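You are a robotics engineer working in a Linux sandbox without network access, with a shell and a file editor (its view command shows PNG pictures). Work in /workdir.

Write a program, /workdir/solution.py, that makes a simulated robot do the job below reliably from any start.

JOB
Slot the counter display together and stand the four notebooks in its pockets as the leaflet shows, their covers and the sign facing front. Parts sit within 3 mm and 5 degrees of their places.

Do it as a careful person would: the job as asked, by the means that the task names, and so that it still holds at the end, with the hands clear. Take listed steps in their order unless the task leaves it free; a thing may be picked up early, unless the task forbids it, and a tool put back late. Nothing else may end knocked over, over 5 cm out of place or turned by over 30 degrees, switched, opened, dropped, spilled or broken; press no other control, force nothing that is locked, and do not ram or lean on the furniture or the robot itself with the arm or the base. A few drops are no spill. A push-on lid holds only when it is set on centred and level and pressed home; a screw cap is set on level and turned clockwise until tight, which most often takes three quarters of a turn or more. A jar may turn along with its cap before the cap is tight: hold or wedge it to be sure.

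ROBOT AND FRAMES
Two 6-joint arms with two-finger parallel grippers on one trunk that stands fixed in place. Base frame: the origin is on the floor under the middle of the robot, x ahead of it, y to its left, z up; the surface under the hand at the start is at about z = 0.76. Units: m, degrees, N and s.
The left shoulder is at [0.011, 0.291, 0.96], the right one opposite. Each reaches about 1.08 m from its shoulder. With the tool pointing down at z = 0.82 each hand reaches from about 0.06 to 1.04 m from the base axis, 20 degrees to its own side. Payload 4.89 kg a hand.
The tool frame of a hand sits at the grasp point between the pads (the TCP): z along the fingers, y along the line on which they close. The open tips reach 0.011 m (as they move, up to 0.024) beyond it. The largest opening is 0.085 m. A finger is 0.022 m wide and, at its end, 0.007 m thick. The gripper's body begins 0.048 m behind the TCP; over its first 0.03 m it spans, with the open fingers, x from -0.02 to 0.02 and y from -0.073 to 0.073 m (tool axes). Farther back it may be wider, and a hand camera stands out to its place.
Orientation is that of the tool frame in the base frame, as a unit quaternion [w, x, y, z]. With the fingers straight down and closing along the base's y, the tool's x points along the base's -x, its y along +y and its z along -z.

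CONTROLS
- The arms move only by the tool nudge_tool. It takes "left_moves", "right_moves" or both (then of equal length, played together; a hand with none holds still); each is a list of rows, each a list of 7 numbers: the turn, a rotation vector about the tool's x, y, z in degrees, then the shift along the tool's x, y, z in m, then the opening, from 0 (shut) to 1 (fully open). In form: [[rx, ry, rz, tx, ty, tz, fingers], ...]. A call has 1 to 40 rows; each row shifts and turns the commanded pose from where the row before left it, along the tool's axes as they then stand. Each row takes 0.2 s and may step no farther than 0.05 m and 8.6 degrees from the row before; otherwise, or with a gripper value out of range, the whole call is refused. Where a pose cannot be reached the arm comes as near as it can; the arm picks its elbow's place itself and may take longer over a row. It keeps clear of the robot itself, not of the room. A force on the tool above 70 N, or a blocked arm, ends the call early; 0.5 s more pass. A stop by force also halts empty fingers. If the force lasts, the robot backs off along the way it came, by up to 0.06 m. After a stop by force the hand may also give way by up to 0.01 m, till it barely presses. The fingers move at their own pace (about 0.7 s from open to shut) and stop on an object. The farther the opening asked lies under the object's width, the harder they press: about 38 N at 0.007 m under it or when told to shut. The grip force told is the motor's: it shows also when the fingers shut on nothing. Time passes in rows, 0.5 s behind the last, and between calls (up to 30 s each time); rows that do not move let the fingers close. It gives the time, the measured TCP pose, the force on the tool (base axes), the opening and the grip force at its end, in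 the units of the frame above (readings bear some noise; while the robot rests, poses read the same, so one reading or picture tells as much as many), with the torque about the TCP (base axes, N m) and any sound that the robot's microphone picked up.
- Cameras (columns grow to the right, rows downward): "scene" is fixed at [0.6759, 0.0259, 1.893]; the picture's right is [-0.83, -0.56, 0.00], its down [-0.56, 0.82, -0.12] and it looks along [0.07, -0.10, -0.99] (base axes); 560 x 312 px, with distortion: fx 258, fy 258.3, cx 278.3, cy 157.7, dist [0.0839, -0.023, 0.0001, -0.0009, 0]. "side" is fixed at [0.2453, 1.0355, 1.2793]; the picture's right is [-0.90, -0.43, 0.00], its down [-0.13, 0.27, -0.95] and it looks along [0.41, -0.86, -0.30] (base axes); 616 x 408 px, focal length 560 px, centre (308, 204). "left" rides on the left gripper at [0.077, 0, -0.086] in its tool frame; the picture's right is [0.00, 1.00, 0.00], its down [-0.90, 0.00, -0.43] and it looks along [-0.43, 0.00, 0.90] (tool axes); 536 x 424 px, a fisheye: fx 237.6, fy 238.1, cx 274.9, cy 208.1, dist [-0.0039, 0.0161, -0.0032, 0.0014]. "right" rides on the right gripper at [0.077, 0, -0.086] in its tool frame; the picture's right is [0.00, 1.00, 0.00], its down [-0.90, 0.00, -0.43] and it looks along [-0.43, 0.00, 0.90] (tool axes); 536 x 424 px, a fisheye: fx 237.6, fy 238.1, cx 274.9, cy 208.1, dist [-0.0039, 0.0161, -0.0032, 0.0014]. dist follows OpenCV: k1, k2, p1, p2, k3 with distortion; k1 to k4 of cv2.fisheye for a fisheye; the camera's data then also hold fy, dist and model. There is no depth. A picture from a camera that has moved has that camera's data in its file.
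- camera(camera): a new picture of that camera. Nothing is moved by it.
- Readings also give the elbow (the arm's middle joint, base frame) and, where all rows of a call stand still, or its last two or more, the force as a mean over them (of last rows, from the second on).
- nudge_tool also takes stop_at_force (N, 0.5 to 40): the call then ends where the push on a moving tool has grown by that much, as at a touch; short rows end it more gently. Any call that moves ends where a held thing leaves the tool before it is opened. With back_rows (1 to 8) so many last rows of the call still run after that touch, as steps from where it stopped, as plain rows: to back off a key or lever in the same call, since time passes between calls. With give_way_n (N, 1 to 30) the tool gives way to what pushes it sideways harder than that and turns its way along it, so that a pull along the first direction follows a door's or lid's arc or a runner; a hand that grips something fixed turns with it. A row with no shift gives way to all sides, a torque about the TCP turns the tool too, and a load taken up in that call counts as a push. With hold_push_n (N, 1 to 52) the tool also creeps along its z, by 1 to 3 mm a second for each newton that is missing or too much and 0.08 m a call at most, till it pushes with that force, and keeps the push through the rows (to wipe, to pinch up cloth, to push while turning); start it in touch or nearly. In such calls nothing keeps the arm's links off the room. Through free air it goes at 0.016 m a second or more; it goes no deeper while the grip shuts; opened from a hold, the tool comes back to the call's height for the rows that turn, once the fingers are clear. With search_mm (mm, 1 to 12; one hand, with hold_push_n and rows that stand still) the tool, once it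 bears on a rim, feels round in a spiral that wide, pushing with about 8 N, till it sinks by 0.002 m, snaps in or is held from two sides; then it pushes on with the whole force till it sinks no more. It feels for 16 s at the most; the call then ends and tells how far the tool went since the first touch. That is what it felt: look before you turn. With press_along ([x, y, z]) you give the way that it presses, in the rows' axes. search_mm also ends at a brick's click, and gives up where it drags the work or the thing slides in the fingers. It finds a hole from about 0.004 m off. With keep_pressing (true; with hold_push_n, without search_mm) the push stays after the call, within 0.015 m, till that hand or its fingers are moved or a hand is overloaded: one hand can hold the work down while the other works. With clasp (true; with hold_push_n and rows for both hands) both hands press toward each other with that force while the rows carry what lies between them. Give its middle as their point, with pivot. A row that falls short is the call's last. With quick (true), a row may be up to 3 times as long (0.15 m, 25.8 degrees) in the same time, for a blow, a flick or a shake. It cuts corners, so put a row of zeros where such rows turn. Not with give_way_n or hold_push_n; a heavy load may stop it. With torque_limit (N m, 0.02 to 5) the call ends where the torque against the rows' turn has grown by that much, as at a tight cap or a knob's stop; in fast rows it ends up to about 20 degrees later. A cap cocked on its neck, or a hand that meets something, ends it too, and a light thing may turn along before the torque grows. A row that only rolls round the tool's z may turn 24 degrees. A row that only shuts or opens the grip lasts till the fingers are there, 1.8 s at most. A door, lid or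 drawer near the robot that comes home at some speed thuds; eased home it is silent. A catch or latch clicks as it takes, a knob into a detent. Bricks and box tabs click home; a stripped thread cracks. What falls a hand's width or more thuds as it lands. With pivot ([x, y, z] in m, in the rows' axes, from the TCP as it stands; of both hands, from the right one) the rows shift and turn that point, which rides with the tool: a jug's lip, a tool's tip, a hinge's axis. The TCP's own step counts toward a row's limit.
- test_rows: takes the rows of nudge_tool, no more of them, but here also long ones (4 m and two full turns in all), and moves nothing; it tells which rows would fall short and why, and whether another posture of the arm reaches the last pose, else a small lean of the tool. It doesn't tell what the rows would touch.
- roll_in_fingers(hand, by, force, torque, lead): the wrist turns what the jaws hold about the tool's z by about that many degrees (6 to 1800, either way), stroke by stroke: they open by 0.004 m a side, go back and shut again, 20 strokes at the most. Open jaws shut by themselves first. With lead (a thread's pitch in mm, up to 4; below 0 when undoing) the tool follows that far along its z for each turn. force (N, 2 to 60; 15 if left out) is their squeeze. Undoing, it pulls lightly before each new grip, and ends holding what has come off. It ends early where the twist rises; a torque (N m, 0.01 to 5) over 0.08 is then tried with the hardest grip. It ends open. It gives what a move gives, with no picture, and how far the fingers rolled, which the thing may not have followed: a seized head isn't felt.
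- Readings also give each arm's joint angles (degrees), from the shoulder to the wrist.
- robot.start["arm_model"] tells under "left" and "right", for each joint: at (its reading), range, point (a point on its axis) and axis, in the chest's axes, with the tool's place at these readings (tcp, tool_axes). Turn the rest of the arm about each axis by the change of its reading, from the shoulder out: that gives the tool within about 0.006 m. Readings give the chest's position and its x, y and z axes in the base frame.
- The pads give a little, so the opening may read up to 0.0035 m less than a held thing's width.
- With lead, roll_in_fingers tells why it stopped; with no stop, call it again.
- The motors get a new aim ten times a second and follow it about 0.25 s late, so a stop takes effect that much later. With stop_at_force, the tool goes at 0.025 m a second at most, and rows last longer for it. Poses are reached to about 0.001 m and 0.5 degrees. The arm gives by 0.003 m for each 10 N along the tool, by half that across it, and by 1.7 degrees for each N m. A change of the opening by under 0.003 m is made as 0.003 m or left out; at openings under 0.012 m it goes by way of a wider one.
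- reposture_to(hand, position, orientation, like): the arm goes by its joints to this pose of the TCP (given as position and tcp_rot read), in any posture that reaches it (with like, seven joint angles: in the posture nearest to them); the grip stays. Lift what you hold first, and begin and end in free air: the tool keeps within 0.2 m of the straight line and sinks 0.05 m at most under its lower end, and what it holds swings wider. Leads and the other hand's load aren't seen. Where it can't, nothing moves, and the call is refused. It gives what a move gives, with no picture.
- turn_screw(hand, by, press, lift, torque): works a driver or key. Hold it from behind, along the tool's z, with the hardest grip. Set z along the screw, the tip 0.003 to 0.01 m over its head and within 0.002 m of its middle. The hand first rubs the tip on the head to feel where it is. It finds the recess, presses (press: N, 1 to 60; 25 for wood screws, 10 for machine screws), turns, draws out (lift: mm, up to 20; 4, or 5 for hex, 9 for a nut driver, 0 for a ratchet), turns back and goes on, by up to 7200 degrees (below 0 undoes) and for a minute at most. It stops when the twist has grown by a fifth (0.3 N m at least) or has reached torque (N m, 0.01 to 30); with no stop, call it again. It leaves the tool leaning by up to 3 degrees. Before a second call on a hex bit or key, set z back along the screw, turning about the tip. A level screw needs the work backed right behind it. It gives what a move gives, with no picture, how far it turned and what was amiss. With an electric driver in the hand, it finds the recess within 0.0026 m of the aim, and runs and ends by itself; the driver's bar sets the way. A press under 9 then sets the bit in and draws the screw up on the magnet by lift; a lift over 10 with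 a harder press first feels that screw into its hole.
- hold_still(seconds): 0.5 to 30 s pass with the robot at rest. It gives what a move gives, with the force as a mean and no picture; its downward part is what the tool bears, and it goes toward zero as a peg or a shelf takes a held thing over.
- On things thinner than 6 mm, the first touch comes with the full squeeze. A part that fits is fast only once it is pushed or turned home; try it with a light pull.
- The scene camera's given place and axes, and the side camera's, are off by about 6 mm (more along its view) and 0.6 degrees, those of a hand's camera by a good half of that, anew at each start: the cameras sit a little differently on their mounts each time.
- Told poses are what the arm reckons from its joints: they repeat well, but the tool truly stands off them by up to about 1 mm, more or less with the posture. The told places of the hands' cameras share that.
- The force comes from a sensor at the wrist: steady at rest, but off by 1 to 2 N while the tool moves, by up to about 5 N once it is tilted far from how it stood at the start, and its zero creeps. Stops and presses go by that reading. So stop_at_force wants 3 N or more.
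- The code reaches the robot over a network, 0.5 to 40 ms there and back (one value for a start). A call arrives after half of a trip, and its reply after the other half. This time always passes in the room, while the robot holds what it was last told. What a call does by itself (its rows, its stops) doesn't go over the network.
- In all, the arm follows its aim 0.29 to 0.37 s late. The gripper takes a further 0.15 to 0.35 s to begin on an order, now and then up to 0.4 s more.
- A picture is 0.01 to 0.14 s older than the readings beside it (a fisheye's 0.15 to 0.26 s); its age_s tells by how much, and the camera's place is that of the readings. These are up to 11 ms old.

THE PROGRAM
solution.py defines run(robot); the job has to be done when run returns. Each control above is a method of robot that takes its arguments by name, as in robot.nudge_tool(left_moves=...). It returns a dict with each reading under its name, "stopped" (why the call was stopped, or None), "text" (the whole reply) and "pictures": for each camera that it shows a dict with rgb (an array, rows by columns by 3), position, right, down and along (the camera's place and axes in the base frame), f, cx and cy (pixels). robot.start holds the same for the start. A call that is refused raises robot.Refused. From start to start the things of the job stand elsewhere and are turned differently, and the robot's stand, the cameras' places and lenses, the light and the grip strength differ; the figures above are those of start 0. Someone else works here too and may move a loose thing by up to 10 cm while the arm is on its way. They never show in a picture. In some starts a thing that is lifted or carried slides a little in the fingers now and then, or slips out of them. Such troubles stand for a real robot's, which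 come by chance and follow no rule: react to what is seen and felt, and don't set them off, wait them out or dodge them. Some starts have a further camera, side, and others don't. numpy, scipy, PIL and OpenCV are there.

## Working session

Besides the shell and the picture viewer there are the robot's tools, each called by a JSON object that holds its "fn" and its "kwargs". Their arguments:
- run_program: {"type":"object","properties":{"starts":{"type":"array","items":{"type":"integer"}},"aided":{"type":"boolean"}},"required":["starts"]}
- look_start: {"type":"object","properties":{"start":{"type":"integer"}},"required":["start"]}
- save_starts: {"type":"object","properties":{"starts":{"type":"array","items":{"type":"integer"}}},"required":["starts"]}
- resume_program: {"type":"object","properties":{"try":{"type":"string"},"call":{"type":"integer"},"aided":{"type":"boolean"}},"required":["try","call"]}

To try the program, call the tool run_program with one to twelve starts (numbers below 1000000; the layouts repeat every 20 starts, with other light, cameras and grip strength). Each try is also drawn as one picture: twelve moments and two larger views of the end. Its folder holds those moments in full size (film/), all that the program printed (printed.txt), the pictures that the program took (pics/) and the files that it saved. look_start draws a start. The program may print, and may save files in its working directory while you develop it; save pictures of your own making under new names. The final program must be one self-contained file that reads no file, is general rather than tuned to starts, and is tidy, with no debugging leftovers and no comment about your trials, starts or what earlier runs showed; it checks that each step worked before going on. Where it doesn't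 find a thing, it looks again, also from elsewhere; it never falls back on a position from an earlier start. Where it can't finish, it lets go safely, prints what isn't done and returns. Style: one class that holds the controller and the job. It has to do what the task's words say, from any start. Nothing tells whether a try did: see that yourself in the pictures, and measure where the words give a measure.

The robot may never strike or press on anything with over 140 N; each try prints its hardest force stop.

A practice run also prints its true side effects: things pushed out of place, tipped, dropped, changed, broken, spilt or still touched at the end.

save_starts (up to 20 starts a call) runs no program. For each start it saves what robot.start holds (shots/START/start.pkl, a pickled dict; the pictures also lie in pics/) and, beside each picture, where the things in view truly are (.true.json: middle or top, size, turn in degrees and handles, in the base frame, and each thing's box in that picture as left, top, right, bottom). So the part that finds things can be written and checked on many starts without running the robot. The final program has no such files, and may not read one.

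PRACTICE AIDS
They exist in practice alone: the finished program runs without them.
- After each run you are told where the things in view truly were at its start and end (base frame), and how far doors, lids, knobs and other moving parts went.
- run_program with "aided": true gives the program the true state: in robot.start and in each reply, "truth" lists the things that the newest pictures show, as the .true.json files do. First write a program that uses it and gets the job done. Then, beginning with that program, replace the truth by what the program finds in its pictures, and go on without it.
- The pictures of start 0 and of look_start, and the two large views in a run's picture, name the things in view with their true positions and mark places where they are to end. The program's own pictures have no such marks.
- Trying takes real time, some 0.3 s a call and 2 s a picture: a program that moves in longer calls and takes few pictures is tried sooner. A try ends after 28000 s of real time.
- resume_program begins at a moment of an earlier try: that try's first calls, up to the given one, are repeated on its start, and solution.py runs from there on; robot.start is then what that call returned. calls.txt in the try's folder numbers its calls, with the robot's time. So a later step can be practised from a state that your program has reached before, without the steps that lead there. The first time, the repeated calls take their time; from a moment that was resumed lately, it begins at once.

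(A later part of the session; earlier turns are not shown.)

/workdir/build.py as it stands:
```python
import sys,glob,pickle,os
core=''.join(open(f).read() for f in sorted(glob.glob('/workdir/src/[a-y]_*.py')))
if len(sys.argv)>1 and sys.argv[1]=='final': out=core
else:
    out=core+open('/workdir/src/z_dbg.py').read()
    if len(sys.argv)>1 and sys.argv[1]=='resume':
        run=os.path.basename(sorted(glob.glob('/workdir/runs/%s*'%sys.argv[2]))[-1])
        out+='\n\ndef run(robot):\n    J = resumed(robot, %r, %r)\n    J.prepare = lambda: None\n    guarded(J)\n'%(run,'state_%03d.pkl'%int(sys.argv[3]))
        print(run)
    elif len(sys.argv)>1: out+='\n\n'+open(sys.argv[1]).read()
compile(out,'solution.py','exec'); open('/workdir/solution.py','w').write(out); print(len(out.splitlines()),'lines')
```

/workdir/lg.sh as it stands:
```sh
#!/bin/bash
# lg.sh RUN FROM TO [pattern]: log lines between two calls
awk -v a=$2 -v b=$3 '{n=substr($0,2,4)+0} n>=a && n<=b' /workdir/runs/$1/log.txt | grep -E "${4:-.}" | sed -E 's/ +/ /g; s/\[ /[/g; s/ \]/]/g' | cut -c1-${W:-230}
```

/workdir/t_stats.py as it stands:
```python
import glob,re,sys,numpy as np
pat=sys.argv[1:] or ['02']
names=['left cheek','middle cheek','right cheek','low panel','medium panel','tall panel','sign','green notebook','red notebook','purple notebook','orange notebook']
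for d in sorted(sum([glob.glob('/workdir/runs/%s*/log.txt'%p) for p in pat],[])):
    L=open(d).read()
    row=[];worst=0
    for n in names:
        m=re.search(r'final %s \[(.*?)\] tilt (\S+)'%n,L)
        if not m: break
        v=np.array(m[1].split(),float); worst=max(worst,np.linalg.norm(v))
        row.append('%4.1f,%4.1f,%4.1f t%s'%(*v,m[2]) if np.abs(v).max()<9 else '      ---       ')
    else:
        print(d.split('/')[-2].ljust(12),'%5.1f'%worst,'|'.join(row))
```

```bash
cd /workdir && python3 t_stats.py 088 | cut -c1-20; grep -h "MOVED" runs/088_start32[46]/log.txt | cut -c1-200; grep -E "MOVED display base" runs/0{79,8}*/log.txt | cut -c1-170; W=200 ./lg.sh 088_start326 0 999 'press |locate base|!!!' | cut -c1-200
```

```text
088_start322   1.5  
088_start323   1.5  
088_start324   2.0  
088_start325   1.5  
088_start326   1.1  
088_start327   1.5  
088_start328   1.3  
088_start329   2.0  
[218  541s] ### MOVED display base [0.749, 0.022, 0.785] -91.0 -> [0.749, 0.024, 0.788] -91.0
runs/088_start326/log.txt:[218  541s] ### MOVED display base [0.749, 0.022, 0.785] -91.0 -> [0.749, 0.024, 0.788] -91.0
[65 162s] press [0. 0. -9.] [-2.68] right -2.7 d [0.01 0.53] F [0. 1. 12.8] 
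[69 170s] locate base True agree [0.91 0.71] sup [0.8 0.63] moved [0.36 0.04 -0.21] [0.03 0.03 0.01] vs truth [-0.98 -0.69 -1.8] yaw -0.2 tilt 0 case 17
[103 252s] press [0. 0. -9.] [-2.83] right -2.8 d [0.04 0.16] F [-1.4 0.9 11.3] 
[107 260s] locate base True agree [0.9 0.66] sup [0.77 0.64 0.62] moved [-0.07 -0.23 -0.25] [-0.09 0.05 -0.08] vs truth [-0.94 -0.58 -1.23] yaw -0.3 tilt 0 case 24
[137 327s] press [0. 0. -9.] [-3.5] right -3.5 d [-0.31 0.57] F [-4.4 0.5 12.] 
[141 334s] locate base True agree [0.9 0.55] sup [0.72 0.5 0.59 0.56] moved [0.22 -0.27 -0.37] [-0.03 -0.01 -0.05] vs truth [-0.73 -0.66 -1.35] yaw -0.3 tilt 0 case 31
[166 395s] !!! set_right low panel [-1. 1.4 0.7]
[170 400s] !!! set_right low panel [-0.1 -0.2 -3.5]
[174 404s] !!! set_right low panel [-0.3 -4.3 3.4]
[185 459s] press [0. 0. -9.] [-1.35 -0.94] left -1.3 d [0.6 0.32] F [0. 1.4 15.] right -0.9 d [0.79 -0.5] F [-0.2 -2.3 16.4] 
[214 536s] !!! set_right medium panel [-0.9 1. 0.1]
[218 541s] !!! set_right medium panel [-0.7 -2.4 -2.4]
[222 546s] !!! set_right medium panel [0.6 -3. -2.5]
[236 603s] press [0. 0. -9.] [1.14 -1.61] left 1.1 d [0.88 1.87] F [-0.2 5. 19.9] right -1.6 d [-0.32 0.95] F [-0.8 0.3 15.3] 
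[237 604s] press [0.04 2.76 -11.99] [-0.03 -1.72] left -0.0 d [0.98 2.47] F [-0.1 0.7 21.8] right -1.7 d [-0.02 1.45] F [-2.1 -4.1 19.7] 
[302 783s] press [0. 0. -9.] [-0.78 -0.14] left -0.8 d [0.98 0.91] F [0.5 0.2 12.5] right -0.1 d [0.45 0.78] F [-0.4 0.5 16.2] 
[382 991s] !!! get_past True
[411 1061s] !!! get_past True
[441 1136s] !!! set_right sign [-0.5 -3.9 2.9]
[453 1185s] press [0. 0. -9.] [-1.14 -0.31] left -1.1 d [0.27 0.47] F [0.5 -0.6 14.3] right -0.3 d [-0.02 0.15] F [0.2 -0.5 16.4] 
[461 1216s] press [0. 0. -9.] [-1.25 -0.35] left -1.2 d [0.13 0.39] F [-1. -0.9 13.8] right -0.4 d [0.5 0.07] F [-0.7 -1.1 18.4] 
[468 1234s] press [0. 0. -9.] [-1.45 -0.36] left -1.5 d [0.5 0.56] F [-1.3 -1.3 13.5] right -0.4 d [0.31 0.06] F [-1.8 -2.4 18.6] 
[474 1248s] press [0. 0. -9.] [-1.25 -0.26] left -1.3 d [0.31 0.43] F [-2.6 -0.3 15.1] right -0.3 d [-0.08 -0.97] F [-2.3 -5.9 17.8] 
[481 1264s] locate base True agree [0.8 0.72] sup [0.62 0.72 0.53 0.45 0.74 0.66 0.69 0.69 0.69 0.43 0.36 0.51] moved [-1.82 -1.07 -0.72] [-0.06 0.08 -0.13] vs truth [-0.82 -0.49 -0.98] yaw -0.1 tilt 
```

```bash
cd /workdir && W=240 ./lg.sh 088_start326 148 240 'grip|hold|lower|pushed|set_right|send' ; W=240 ./lg.sh 088_start326 420 450 'grip|hold|lower|pushed|set_right|send'
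```

```text
[150 358s] grip left x 20 z 0 lean 0 flip 0 gap 4.1 force 17.6 final True
[156 377s] hold low panel vs seat [0.49 -0.78 90.68] [-0.13 0.34 -0.41] | in hand [0.31 0.29 0.08] [-0. 0.35 -0.19] | holder [1.16 0.7 1.21] [0.02 0.02 0.16] sup 0.85 0.82 case 35
[159 380s] hold low panel vs seat [0.22 -0.08 49.4] [0.21 -0.15 0.05] | in hand [0.01 0.14 0.08] [-0.13 -0.07 0.06] | holder [0.15 -0.15 0.39] [0.02 0.06 0.] sup 0.79 0.72 case 36
[160 384s] lower 4 vs seat [0.33 -0.16 37.5] [0.21 -0.15 0.05] dF [-0.4 -0.8 -0.5]
[163 393s] lower 9 vs seat [2.05 -0.14 8.9] [-0.12 -0.15 -0.19] dF [-0.5 -2.7 -1.5]
[165 393s] pushed low panel vs seat [-0.44 -0.12 11.73] [-0.33 4.48 -0.03] | in hand [-2.65 -0.17 2.91] [-0.1 4.61 0.14] | holder [-0.12 0.14 0.14] [-0.01 -0.12 -0.04] sup 0.83 vs truth [0.59 -0.41 0.34] yaw -0.2 tilt 4 case 37
[166 395s] !!! set_right low panel [-1. 1.4 0.7]
[167 397s] lower 11 vs seat [0.62 -0.17 6.83] [-0.08 0.18 -0.1] dF [1.3 -1.6 -2.1]
[169 397s] pushed low panel vs seat [-0.45 0.59 8.72] [0.05 4.22 0.08] | in hand [-2.54 0.18 1.94] [0.07 4.09 -0.17] | holder [-0.62 1.3 0.02] [0.05 0.07 -0.35] sup 0.85 vs truth [0.57 0.16 0.39] yaw -0.4 tilt 4 case 38
[170 400s] !!! set_right low panel [-0.1 -0.2 -3.5]
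[171 402s] send left 7 {'stop_at_force': 13.0} err [-2.08 -0.05 -5.68] [-0.16 -0.37 0.07] F [-1.6 -3.1 8.4] gap 4.1 []
[171 402s] lower 13 vs seat [1.84 0.31 3.68] [0.17 -0.25 -0.01] dF [-1.5 -2.9 11.9]
[173 402s] pushed low panel vs seat [-0.45 0.64 4.37] [0.29 2.19 0.12] | in hand [-1.35 0.07 0.64] [0.11 2.33 0.17] | holder [-0.27 -0.95 -0.07] [-0.1 0.02 0.05] sup 0.84 vs truth [1.25 0.25 0.04] yaw -0.3 tilt 2 case 39
[174 404s] send left 5 {'stop_at_force': 13} err [0.1 0.2 2.88] [0.01 0.07 -0.09] F [-0.3 -4.3 3.4] gap 4.1 []
[174 404s] !!! set_right low panel [-0.3 -4.3 3.4]
[176 410s] send left 14 {'stop_at_force': 4} err [2.69 -0.6 1.87] [0. 0.04 -0.04] F [-0.2 -0.3 -0.1] gap 12.0 []
[185 459s] send left 12 {'stop_at_force': 40} err [0.8 -1.15 -7.48] [0.29 -0.37 0.2] F [0. 1.4 15.] gap 0.0 []
[185 459s] send right 12 {'stop_at_force': 40} err [-0.1 1.4 -7.89] [-0.33 -0.17 0.09] F [-0.2 -2.3 16.4] gap 0.0 []
[198 497s] grip left x 20 z 3 lean 0 flip 0 gap 4.1 force 17.6 final True
[204 517s] hold medium panel vs seat [-0.24 0.62 103.9] [0.02 -0.23 -0.03] | in hand [-0.11 0.38 -0.3] [-0.06 0.09 -0.04] | holder [-0.35 -0.03 -0.29] [0.02 0.01 0.03] sup 0.81 0.84 case 42
[207 521s] hold medium panel vs seat [0.41 -0.08 62.32] [0.01 -0.24 -0.09] | in hand [-0.2 0.2 -0.32] [0.03 0.02 -0.05] | holder [0.32 0.01 -0.23] [0.03 -0.04 0.] sup 0.81 0.85 case 43
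[208 524s] lower 4 vs seat [0.52 0.13 50.42] [0.01 -0.24 -0.09] dF [0.1 -0.1 1.4]
[211 534s] lower 9 vs seat [3.59 0.33 16.64] [0.26 -0.48 -0.09] dF [-0.3 1.4 -3.4]
[213 534s] pushed medium panel vs seat [-0.61 -0.11 18.23] [0.3 3.6 -0.08] | in hand [-4.49 -0.56 2.24] [-0.11 4.14 -0.02] | holder [-0.23 0.34 0.57] [0.05 0.16 -0.02] sup 0.76 vs truth [0.36 0.02 -0.59] yaw -0.5 tilt 4 case 44
[214 536s] !!! set_right medium panel [-0.9 1. 0.1]
[215 538s] lower 11 vs seat [5.34 0.46 10.33] [0.4 -0.21 -0.08] dF [0.7 -3.7 -1.9]
[217 538s] pushed medium panel vs seat [-0.4 0.46 14.15] [0.18 5.58 0.19] | in hand [-6.54 -0.28 3.71] [-0.21 5.9 0.16] | holder [-0.29 0.85 -0.14] [0.11 -0.01 -0.09] sup 0.77 vs truth [0.69 0.17 0.07] yaw -0.3 tilt 5 case 45
[218 541s] !!! set_right medium panel [-0.7 -2.4 -2.4]
[219 543s] lower 13 vs seat [2.87 -0.03 11.86] [-0.18 -0.5 -0.03] dF [-0.3 1.6 1.8]
[221 543s] pushed medium panel vs seat [-0.98 0.28 14.01] [-0.11 5.51 0.19] | in hand [-4.18 0.28 2.06] [0.04 5.97 -0.1] | holder [-0.05 0.23 -0.14] [-0.05 0.04 -0.33] sup 0.78 vs truth [0.7 -1.81 -0.19] yaw 0.3 tilt 6 case 46
[222 546s] !!! set_right medium panel [0.6 -3. -2.5]
[236 603s] send left 16 {'stop_at_force': 40} err [-0.81 -0.16 -9.92] [-0.05 -0.54 0.03] F [-0.2 5. 19.9] gap 0.0 []
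[236 603s] send right 16 {'stop_at_force': 40} err [0.36 2.52 -7.22] [-0.5 -0.47 -0.01] F [-0.8 0.3 15.3] gap 0.0 []
[237 604s] send left 4 {'stop_at_force': 40} err [-0.89 -2.62 -11.14] [0.07 -0.66 -0.07] F [-0.1 0.7 21.8] gap 0.0 []
[237 604s] send right 4 {'stop_at_force': 40} err [0.08 0.95 -10.62] [-0.38 -0.46 -0.12] F [-2.1 -4.1 19.7] gap 0.0 []
[427 1100s] grip left x 0 z -32 lean 15 flip 0 gap 4.1 force 18.0 final True
[433 1119s] hold sign vs seat [1. -1.93 125.43] [-0.31 0.05 -0.31] | in hand [0.03 -0.45 0.2] [-0.22 0.13 -0.13] | holder [1.56 1.4 0.33] [0.12 -0.04 0.17] sup 0.77 0.60 case 81
[436 1123s] hold sign vs seat [0.61 0.2 83.02] [0.02 -0.29 0.16] | in hand [0.17 -0.02 0.22] [0.06 -0.01 -0.07] | holder [-0.07 0.13 0.13] [0.01 0.01 -0.02] sup 0.80 0.60 case 82
[437 1127s] lower 4 vs seat [1.13 0.24 70.12] [0.02 -0.29 0.16] dF [0.1 -0.2 -0.6]
[438 1134s] send left 32 {'stop_at_force': 12.365} err [-1.19 -0.13 -2.81] [-0.15 -0.14 -0.] F [-0.5 -1.8 5.3] gap 4.1 []
[438 1134s] lower 12 vs seat [1.63 0.74 0.62] [0.19 -0.3 0.1] dF [-0.6 -1.1 6.7]
[440 1134s] pushed sign vs seat [-2.51 0.4 1.16] [0.06 1.13 0.21] | in hand [-4.6 0.27 0.67] [-0.1 1.44 0.18] | holder [0.61 0.43 0.1] [0.01 -0.03 0.07] sup 0.71 vs truth [1.51 1.13 -0.15] yaw 0.3 tilt 0 case 83
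[441 1136s] !!! set_right sign [-0.5 -3.9 2.9]
[442 1138s] lower 7 vs seat [1.06 0.68 0.74] [0.32 -0.08 0.16] dF [0.5 0.3 4.6]
[444 1138s] pushed sign vs seat [0.67 1.09 -0.61] [0.46 0.21 0.37] | in hand [-0.3 0.3 -0.84] [0.17 0.3 0.21] | holder [-0.1 -0.08 0.49] [0.02 -0.04 -0.] sup 0.57 vs truth [1.22 -0.35 -0.4] yaw 0.4 tilt 0 case 84
[446 1146s] send left 20 {'stop_at_force': 4} err [1.61 0.26 4.17] [0. -0.13 -0.1] F [0. -1. -0.7] gap 12.0 []
```

View /workdir/runs/088_start326/film.png

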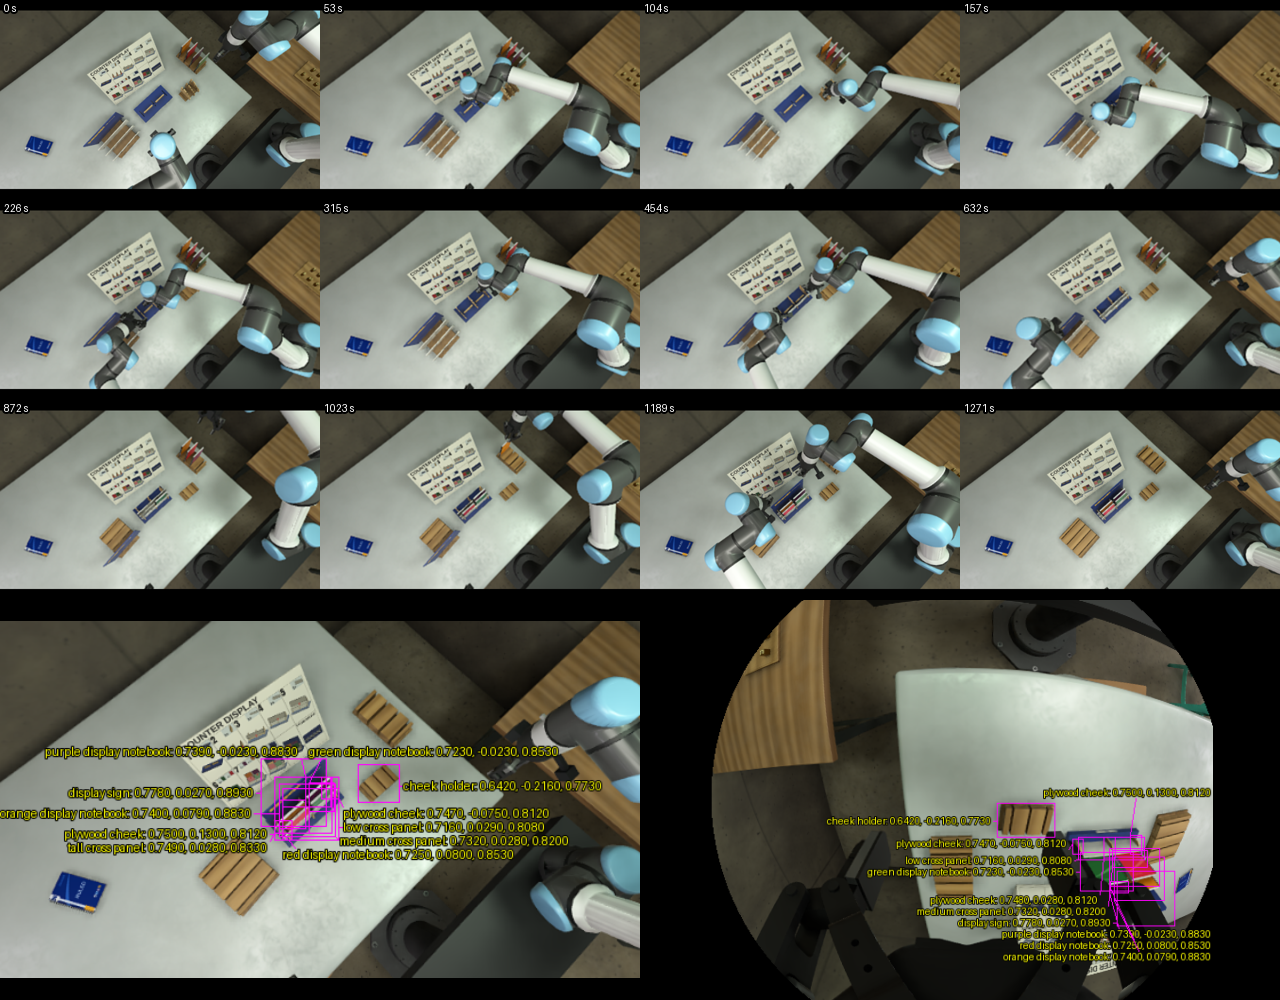

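{"fn": "run_program", "kwargs": {"starts": [330,331,332,333,334,335,336,337], "aided": true}}

```text
start 330: the program crashed; ended at 1295 s after 478 calls; force stops 0; side effects: none; picture: runs/089_start330/film.png
truly, at the start (base frame, m): plywood cheek middle [0.709, -0.16, 0.816], turned -75.0 degrees; plywood cheek middle [0.719, -0.198, 0.816], turned -75.0 degrees; plywood cheek middle [0.73, -0.237, 0.816], turned -75.0 degrees; low cross panel middle [0.703, 0.303, 0.795], turned -61.0 degrees; medium cross panel middle [0.747, 0.327, 0.808], turned -61.0 degrees; tall cross panel middle [0.79, 0.352, 0.82], turned -61.0 degrees; display sign middle [0.831, 0.375, 0.881], turned -61.0 degrees; green display notebook middle [0.695, -0.389, 0.841], turned -80.0 degrees; purple display notebook middle [0.744, -0.38, 0.841], turned -80.0 degrees; red display notebook middle [0.793, -0.372, 0.841], turned -80.0 degrees; orange display notebook middle [0.842, -0.363, 0.841], turned -80.0 degrees; cheek holder middle [0.719, -0.198, 0.773], turned -75.0 degrees; notebook holder middle [0.768, -0.376, 0.781], turned -80.0 degrees; panel holder middle [0.769, 0.34, 0.775], turned -61.0 degrees; display base middle [0.8, 0.02, 0.785], turned -90.0 degrees
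truly, at the end (base frame, m): plywood cheek middle [0.801, 0.122, 0.812], turned -90.0 degrees; plywood cheek middle [0.801, 0.019, 0.812], turned -90.0 degrees; plywood cheek middle [0.801, -0.084, 0.812], turned -90.0 degrees; low cross panel middle [0.769, 0.019, 0.808], turned -90.0 degrees; medium cross panel middle [0.785, 0.019, 0.82], turned -90.0 degrees; tall cross panel middle [0.801, 0.019, 0.833], turned -90.0 degrees; display sign middle [0.832, 0.019, 0.893], turned -90.0 degrees; green display notebook middle [0.776, -0.031, 0.853], turned -90.0 degrees; purple display notebook middle [0.792, -0.032, 0.883], turned -90.0 degrees; red display notebook middle [0.777, 0.071, 0.853], turned -90.0 degrees; orange display notebook middle [0.791, 0.072, 0.883], turned -90.0 degrees
The display is complete.
SystemError: debug build, ended on purpose

start 331: the program crashed; ended at 1442 s after 522 calls; force stops 0; side effects: none; picture: runs/089_start331/film.png
truly, at the start (base frame, m): plywood cheek middle [0.806, -0.231, 0.816], turned -111.0 degrees; plywood cheek middle [0.791, -0.269, 0.816], turned -111.0 degrees; plywood cheek middle [0.777, -0.306, 0.816], turned -111.0 degrees; low cross panel middle [0.55, 0.244, 0.795], turned -64.0 degrees; medium cross panel middle [0.595, 0.266, 0.808], turned -64.0 degrees; tall cross panel middle [0.64, 0.288, 0.82], turned -64.0 degrees; display sign middle [0.682, 0.309, 0.881], turned -64.0 degrees; green display notebook middle [0.745, -0.448, 0.841], turned -84.0 degrees; purple display notebook middle [0.794, -0.443, 0.841], turned -84.0 degrees; red display notebook middle [0.844, -0.437, 0.841], turned -84.0 degrees; orange display notebook middle [0.894, -0.432, 0.841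], turned -84.0 degrees; notebook holder middle [0.819, -0.44, 0.781], turned -84.0 degrees; cheek holder middle [0.791, -0.269, 0.773], turned -111.0 degrees; panel holder middle [0.618, 0.277, 0.775], turned -64.0 degrees
truly, at the end (base frame, m): plywood cheek middle [0.751, 0.079, 0.812], turned -90.0 degrees; plywood cheek middle [0.751, -0.024, 0.812], turned -90.0 degrees; plywood cheek middle [0.751, -0.126, 0.812], turned -90.0 degrees; low cross panel middle [0.719, -0.023, 0.808], turned -90.0 degrees; medium cross panel middle [0.735, -0.023, 0.82], turned -90.0 degrees; tall cross panel middle [0.752, -0.023, 0.833], turned -90.0 degrees; display sign middle [0.781, -0.023, 0.893], turned -90.0 degrees; green display notebook middle [0.727, -0.075, 0.853], turned -90.0 degrees; purple display notebook middle [0.743, -0.074, 0.883], turned -90.0 degrees; red display notebook middle [0.728, 0.028, 0.853], turned -90.0 degrees; orange display notebook middle [0.743, 0.028, 0.883], turned -90.0 degrees; panel holder middle [0.618, 0.277, 0.775], turned -64.0 degrees
The display is complete.
SystemError: debug build, ended on purpose

start 332: the program crashed; ended at 1278 s after 457 calls; force stops 0; side effects: none; picture: runs/089_start332/film.png
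truly, at the start (base frame, m): plywood cheek middle [0.757, -0.106, 0.816], turned -96.0 degrees; plywood cheek middle [0.753, -0.146, 0.816], turned -96.0 degrees; plywood cheek middle [0.749, -0.186, 0.816], turned -96.0 degrees; low cross panel middle [0.567, 0.355, 0.795], turned -96.0 degrees; medium cross panel middle [0.616, 0.35, 0.808], turned -96.0 degrees; tall cross panel middle [0.666, 0.344, 0.82], turned -96.0 degrees; display sign middle [0.713, 0.339, 0.881], turned -96.0 degrees; green display notebook middle [0.579, -0.304, 0.841], turned -85.0 degrees; purple display notebook middle [0.629, -0.3, 0.841], turned -85.0 degrees; red display notebook middle [0.679, -0.295, 0.841], turned -85.0 degrees; orange display notebook middle [0.729, -0.291, 0.841], turned -85.0 degrees; notebook holder middle [0.654, -0.298, 0.781], turned -85.0 degrees; panel holder middle [0.641, 0.347, 0.775], turned -96.0 degrees; display base middle [0.75, 0.07, 0.785], turned -90.0 degrees; cheek holder middle [0.753, -0.146, 0.773], turned -96.0 degrees
truly, at the end (base frame, m): plywood cheek middle [0.75, 0.173, 0.812], turned -90.0 degrees; plywood cheek middle [0.751, 0.07, 0.812], turned -90.0 degrees; plywood cheek middle [0.751, -0.033, 0.812], turned -90.0 degrees; low cross panel middle [0.718, 0.07, 0.808], turned -90.0 degrees; medium cross panel middle [0.735, 0.07, 0.82], turned -90.0 degrees; tall cross panel middle [0.751, 0.07, 0.833], turned -90.0 degrees; display sign middle [0.781, 0.07, 0.893], turned -90.0 degrees; green display notebook middle [0.727, 0.019, 0.853], turned -90.0 degrees; purple display notebook middle [0.742, 0.019, 0.883], turned -90.0 degrees; red display notebook middle [0.726, 0.122, 0.853], turned -90.0 degrees; orange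 display notebook middle [0.743, 0.122, 0.883], turned -90.0 degrees; panel holder middle [0.641, 0.347, 0.775], turned -96.0 degrees; notebook holder middle [0.654, -0.298, 0.781], turned -85.0 degrees
The display is complete.
SystemError: debug build, ended on purpose

start 333: the program crashed; ended at 1251 s after 454 calls; force stops 0; side effects: none; picture: runs/089_start333/film.png
truly, at the start (base frame, m): plywood cheek middle [0.579, -0.044, 0.816], turned -85.0 degrees; plywood cheek middle [0.583, -0.084, 0.816], turned -85.0 degrees; plywood cheek middle [0.586, -0.124, 0.816], turned -85.0 degrees; low cross panel middle [0.549, 0.423, 0.795], turned -68.0 degrees; medium cross panel middle [0.596, 0.441, 0.808], turned -68.0 degrees; tall cross panel middle [0.642, 0.46, 0.82], turned -68.0 degrees; display sign middle [0.686, 0.477, 0.881], turned -68.0 degrees; green display notebook middle [0.638, -0.274, 0.841], turned -97.0 degrees; purple display notebook middle [0.688, -0.28, 0.841], turned -97.0 degrees; red display notebook middle [0.737, -0.287, 0.841], turned -97.0 degrees; orange display notebook middle [0.787, -0.293, 0.841], turned -97.0 degrees; cheek holder middle [0.583, -0.084, 0.773], turned -85.0 degrees; notebook holder middle [0.712, -0.283, 0.781], turned -97.0 degrees; panel holder middle [0.619, 0.45, 0.775], turned -68.0 degrees
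truly, at the end (base frame, m): plywood cheek middle [0.7, 0.222, 0.812], turned -90.0 degrees; plywood cheek middle [0.7, 0.12, 0.812], turned -90.0 degrees; plywood cheek middle [0.7, 0.017, 0.812], turned -90.0 degrees; low cross panel middle [0.668, 0.12, 0.808], turned -90.0 degrees; medium cross panel middle [0.684, 0.12, 0.82], turned -90.0 degrees; tall cross panel middle [0.7, 0.12, 0.833], turned -90.0 degrees; display sign middle [0.73, 0.12, 0.893], turned -90.0 degrees; green display notebook middle [0.677, 0.068, 0.853], turned -90.0 degrees; purple display notebook middle [0.693, 0.069, 0.883], turned -90.0 degrees; red display notebook middle [0.677, 0.172, 0.853], turned -90.0 degrees; orange display notebook middle [0.692, 0.172, 0.883], turned -90.0 degrees; panel holder middle [0.619, 0.45, 0.775], turned -68.0 degrees; notebook holder middle [0.712, -0.283, 0.781], turned -97.0 degrees
The display is complete.
SystemError: debug build, ended on purpose

start 334: the program crashed; ended at 1262 s after 457 calls; force stops 0; side effects: none; picture: runs/089_start334/film.png
truly, at the start (base frame, m): plywood cheek middle [0.669, -0.15, 0.816], turned -87.0 degrees; plywood cheek middle [0.671, -0.19, 0.816], turned -87.0 degrees; plywood cheek middle [0.673, -0.23, 0.816], turned -87.0 degrees; low cross panel middle [0.696, 0.349, 0.795], turned -123.0 degrees; medium cross panel middle [0.738, 0.322, 0.808], turned -123.0 degrees; tall cross panel middle [0.78, 0.295, 0.82], turned -123.0 degrees; display sign middle [0.82, 0.269, 0.881], turned -123.0 degrees; green display notebook middle [0.585, -0.343, 0.841], turned -112.0 degrees; purple display notebook middle [0.631, -0.362, 0.841], turned -112.0 degrees; red display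 notebook middle [0.678, -0.38, 0.841], turned -112.0 degrees; orange display notebook middle [0.724, -0.399, 0.841], turned -112.0 degrees; panel holder middle [0.759, 0.308, 0.775], turned -123.0 degrees; display base middle [0.75, 0.02, 0.785], turned -90.0 degrees; notebook holder middle [0.655, -0.371, 0.781], turned -112.0 degrees; cheek holder middle [0.671, -0.19, 0.773], turned -87.0 degrees
truly, at the end (base frame, m): plywood cheek middle [0.752, 0.121, 0.812], turned -92.0 degrees; plywood cheek middle [0.749, 0.018, 0.812], turned -92.0 degrees; plywood cheek middle [0.746, -0.085, 0.812], turned -92.0 degrees; low cross panel middle [0.717, 0.019, 0.808], turned -92.0 degrees; medium cross panel middle [0.733, 0.019, 0.82], turned -92.0 degrees; tall cross panel middle [0.749, 0.018, 0.833], turned -92.0 degrees; display sign middle [0.779, 0.017, 0.893], turned -92.0 degrees; green display notebook middle [0.722, -0.032, 0.853], turned -92.0 degrees; purple display notebook middle [0.739, -0.033, 0.883], turned -92.0 degrees; red display notebook middle [0.727, 0.071, 0.853], turned -92.0 degrees; orange display notebook middle [0.742, 0.07, 0.883], turned -92.0 degrees; notebook holder middle [0.655, -0.371, 0.781], turned -112.0 degrees; cheek holder middle [0.671, -0.19, 0.773], turned -87.0 degrees
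The display is complete.
SystemError: debug build, ended on purpose

start 335: the program crashed; ended at 1290 s after 455 calls; force stops 0; side effects: none; picture: runs/089_start335/film.png
truly, at the start (base frame, m): plywood cheek middle [0.692, -0.181, 0.816], turned -84.0 degrees; plywood cheek middle [0.696, -0.221, 0.816], turned -84.0 degrees; plywood cheek middle [0.701, -0.261, 0.816], turned -84.0 degrees; low cross panel middle [0.628, 0.328, 0.795], turned -106.0 degrees; medium cross panel middle [0.676, 0.314, 0.808], turned -106.0 degrees; tall cross panel middle [0.725, 0.3, 0.82], turned -106.0 degrees; display sign middle [0.77, 0.288, 0.881], turned -106.0 degrees; green display notebook middle [0.587, -0.394, 0.841], turned -84.0 degrees; purple display notebook middle [0.637, -0.389, 0.841], turned -84.0 degrees; red display notebook middle [0.687, -0.384, 0.841], turned -84.0 degrees; orange display notebook middle [0.737, -0.379, 0.841], turned -84.0 degrees; notebook holder middle [0.662, -0.386, 0.781], turned -84.0 degrees; cheek holder middle [0.696, -0.221, 0.773], turned -84.0 degrees; display base middle [0.75, 0.02, 0.785], turned -90.0 degrees; panel holder middle [0.701, 0.307, 0.775], turned -106.0 degrees
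truly, at the end (base frame, m): plywood cheek middle [0.75, 0.122, 0.812], turned -90.0 degrees; plywood cheek middle [0.75, 0.019, 0.812], turned -90.0 degrees; plywood cheek middle [0.75, -0.084, 0.812], turned -90.0 degrees; low cross panel middle [0.718, 0.019, 0.808], turned -90.0 degrees; medium cross panel middle [0.734, 0.019, 0.82], turned -90.0 degrees; tall cross panel middle [0.75, 0.019, 0.833], turned -90.0 degrees; display sign middle [0.78, 0.019, 0.893], turned -90.0 degrees; green display notebook middle [0.726, -0.032, 0.853], turned -90.0 degrees; purple display notebook middle [0.742, -0.032, 0.883], turned -90.0 degrees; red display notebook middle [0.726, 0.071, 0.853], turned -90.0 degrees; orange display notebook middle [0.742, 0.071, 0.883], turned -90.0 degrees; notebook holder middle [0.662, -0.386, 0.781], turned -84.0 degrees; panel holder middle [0.7, 0.307, 0.775], turned -106.0 degrees; cheek holder middle [0.696, -0.222, 0.773], turned -84.0 degrees
The display is complete.
SystemError: debug build, ended on purpose

start 336: the program crashed; ended at 1691 s after 548 calls; force stops 0; side effects: none; picture: runs/089_start336/film.png
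truly, at the start (base frame, m): plywood cheek middle [0.871, -0.111, 0.816], turned -67.0 degrees; plywood cheek middle [0.887, -0.148, 0.816], turned -67.0 degrees; plywood cheek middle [0.903, -0.185, 0.816], turned -67.0 degrees; low cross panel middle [0.75, 0.339, 0.795], turned -81.0 degrees; medium cross panel middle [0.8, 0.347, 0.808], turned -81.0 degrees; tall cross panel middle [0.849, 0.355, 0.82], turned -81.0 degrees; display sign middle [0.895, 0.363, 0.881], turned -81.0 degrees; green display notebook middle [0.781, -0.328, 0.841], turned -83.0 degrees; purple display notebook middle [0.831, -0.322, 0.841], turned -83.0 degrees; red display notebook middle [0.88, -0.316, 0.841], turned -83.0 degrees; orange display notebook middle [0.93, -0.31, 0.841], turned -83.0 degrees; notebook holder middle [0.855, -0.319, 0.781], turned -83.0 degrees
truly, at the end (base frame, m): plywood cheek middle [0.85, 0.172, 0.812], turned -90.0 degrees; plywood cheek middle [0.85, 0.069, 0.812], turned -90.0 degrees; plywood cheek middle [0.85, -0.034, 0.812], turned -90.0 degrees; low cross panel middle [0.818, 0.07, 0.808], turned -90.0 degrees; medium cross panel middle [0.834, 0.07, 0.82], turned -90.0 degrees; tall cross panel middle [0.85, 0.069, 0.833], turned -90.0 degrees; display sign middle [0.88, 0.069, 0.893], turned -90.0 degrees; green display notebook middle [0.826, 0.019, 0.853], turned -90.0 degrees; purple display notebook middle [0.841, 0.018, 0.883], turned -90.0 degrees; red display notebook middle [0.825, 0.121, 0.853], turned -90.0 degrees; orange display notebook middle [0.841, 0.121, 0.883], turned -90.0 degrees
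The display is complete.
SystemError: debug build, ended on purpose

start 337: the program crashed; ended at 1247 s after 477 calls; force stops 0; side effects: none; picture: runs/089_start337/film.png
truly, at the start (base frame, m): plywood cheek middle [0.662, -0.049, 0.816], turned -96.0 degrees; plywood cheek middle [0.658, -0.089, 0.816], turned -96.0 degrees; plywood cheek middle [0.654, -0.129, 0.816], turned -96.0 degrees; low cross panel middle [0.544, 0.441, 0.795], turned -114.0 degrees; medium cross panel middle [0.59, 0.421, 0.808], turned -114.0 degrees; tall cross panel middle [0.636, 0.401, 0.82], turned -114.0 degrees; display sign middle [0.679, 0.382, 0.881], turned -114.0 degrees; green display notebook middle [0.625, -0.229, 0.841], turned -102.0 degrees; purple display notebook middle [0.674, -0.24, 0.841], turned -102.0 degrees; red display notebook middle [0.723, -0.251, 0.841], turned -102.0 degrees; orange display notebook middle [0.772, -0.262, 0.841], turned -102.0 degrees; notebook holder middle [0.699, -0.245, 0.781], turned -102.0 degrees; cheek holder middle [0.658, -0.089, 0.773], turned -96.0 degrees; panel holder middle [0.613, 0.411, 0.775], turned -114.0 degrees; display base middle [0.7, 0.12, 0.785], turned -90.0 degrees
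truly, at the end (base frame, m): plywood cheek middle [0.701, 0.222, 0.812], turned -90.0 degrees; plywood cheek middle [0.701, 0.119, 0.812], turned -90.0 degrees; plywood cheek middle [0.701, 0.016, 0.812], turned -90.0 degrees; low cross panel middle [0.669, 0.12, 0.808], turned -90.0 degrees; medium cross panel middle [0.685, 0.119, 0.82], turned -90.0 degrees; tall cross panel middle [0.701, 0.119, 0.833], turned -90.0 degrees; display sign middle [0.731, 0.119, 0.893], turned -90.0 degrees; green display notebook middle [0.676, 0.068, 0.853], turned -90.0 degrees; purple display notebook middle [0.692, 0.069, 0.883], turned -90.0 degrees; red display notebook middle [0.676, 0.171, 0.853], turned -90.0 degrees; orange display notebook middle [0.692, 0.171, 0.883], turned -90.0 degrees; panel holder middle [0.613, 0.411, 0.775], turned -114.0 degrees; notebook holder middle [0.698, -0.245, 0.781], turned -103.0 degrees
The display is complete.
SystemError: debug build, ended on purpose
```

```bash
cd /workdir && python3 t_stats.py 089 | cut -c1-20; grep -H '!!!' runs/089*/log.txt | grep -v -E "get_past True" | sed -E 's/ +/ /g; s#runs/089_start##; s#/log.txt##' | cut -c1-150; grep -h "=== " runs/089_start336/log.txt | cut -c1-120
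```

```text
089_start330   2.3  
089_start331   1.3  
089_start332   1.5  
089_start333   1.3  
089_start334   1.2 -
089_start335   0.6  
089_start336   1.1  
089_start337   1.5  
330:[199 532s] !!! set_right medium panel [ 0.3 3.7 -0.5]
331:[214 556s] !!! set_right medium panel [-1.6 1.7 1. ]
331:[218 560s] !!! set_right medium panel [ 0.1 -2.2 -0.8]
331:[222 566s] !!! set_right medium panel [-0.6 -3.1 -0.1]
331:[421 1110s] !!! drag left [748.77 28.47 979.36] [ 0. 0. -1.] [0. 1. 0.] [ 5.06 0.02 -0.01] 0.0015
331:[430 1159s] !!! straightened orange notebook [-0.74 1.25 0.49] [-1.45 0.09 0.44] vs truth [ 0.77 0.77 -0.83] yaw 0.7 tilt 2
331:[439 1182s] !!! drag left [751.15 28.24 979.15] [ 0. 0. -1.] [0. 1. 0.] [-7.35 -0.03 0.02] 0.0015
331:[447 1230s] !!! straightened orange notebook [-0.71 0.4 0.36] [-2.73 0.19 0.61] vs truth [ 0.48 0.61 -0.97] yaw 0.9 tilt 4
332:[202 542s] !!! set_right medium panel [0.6 2.6 0.1]
332:[206 548s] !!! set_right medium panel [0.1 1. 1.1]
333:[206 532s] !!! set_right medium panel [-0.3 2.5 -0.7]
335:[202 550s] !!! set_right medium panel [-1.4 2.1 0.2]
336:[411 1170s] !!! drag left [837.26 120.9 979.19] [ 0. 0. -1.] [0. 1. 0.] [15.03 0.01 -0.02] 0.0015
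336:[421 1223s] !!! straightened orange notebook [-0.29 -0.64 0.04] [1.72 0.07 0.67] vs truth [ 0.36 0.17 -1. ] yaw 0.7 tilt 2
336:[430 1248s] !!! drag left [848.56 120.9 980.2 ] [ 0.07 0. -1. ] [0. 1. 0.] [-7.75 0. 0.01] 0.0015
336:[439 1299s] !!! straightened orange notebook [-0.48 -0.23 0.36] [-3.13 0.16 0.48] vs truth [ 0.13 0.27 -0.61] yaw 0.5 tilt 4
336:[449 1326s] !!! drag left [836.92 121.02 979.1 ] [ 0. 0. -1.] [0. 1. 0.] [15.44 0.01 -0.02] 0.0015
336:[460 1381s] !!! straightened orange notebook [-0.01 -0.56 -0.03] [ 1.91 -0.06 0.2 ] vs truth [ 0.25 0.15 -1.08] yaw 0.2 tilt 2
336:[469 1406s] !!! drag left [848.55 121.01 980.26] [ 0.07 0. -1. ] [0. 1. 0.] [-8.01 -0.01 0.01] 0.0015
336:[479 1459s] !!! straightened orange notebook [-0.77 -0.2 0.33] [-3.22 0.31 0.74] vs truth [ 0.01 0.52 -0.54] yaw 0.8 tilt 4
337:[204 531s] !!! set_right medium panel [-1.4 1.3 0.4]
[ 32   79s] === MOVE left cheek to base right x 0 z -23 lean 45 flip 0 cost 0.40
[ 65  181s] === MOVE middle cheek to base right x 0 z -19 lean 30 flip 0 cost 0.36
[ 99  269s] === MOVE right cheek to base right x 6 z -15 lean 15 flip 0 cost 0.20
[133  346s] === MOVE low panel to base left x 20 z 0 lean 0 flip 0 cost 0.34
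[172  477s] === MOVE medium panel to base left x -20 z 3 lean 0 flip 0 cost 0.66
[207  598s] === MOVE sign to panel rack left x 0 z -47 lean 0 flip 0 cost 0.15
[231  663s] === MOVE tall panel to base left x -10 z 3 lean 15 flip 0 cost 0.98
[266  781s] === MOVE green notebook to base right x 0 z -4 lean -30 flip 0 cost 0.36
[293  853s] === MOVE red notebook to base right x 0 z -4 lean -45 flip 0 cost 0.64
[317  922s] === MOVE purple notebook to base right x 0 z 0 lean -45 flip 0 cost 0.73
[346  998s] === MOVE orange notebook to notebook rack right x 0 z -47 lean 0 flip 0 cost 0.89
[373 1067s] === MOVE orange notebook to base right x 6 z 0 lean -45 flip 0 cost 1.28
[485 1476s] === MOVE sign to base left x -80 z -36 lean 45 flip 1 cost 0.88
[522 1602s] === SETTLE
```

```bash
cd /workdir && python3 build.py final && wc -l solution.py && awk 'length>120' solution.py | wc -l && grep -n -i -E "debug|pickle|open\(|imwrite|truth|SystemError" solution.py | head -20; ls runs 2>/dev/null | tail -5
```

```text
2491 lines
2491 solution.py
0
089_start333
089_start334
089_start335
089_start336
089_start337
```

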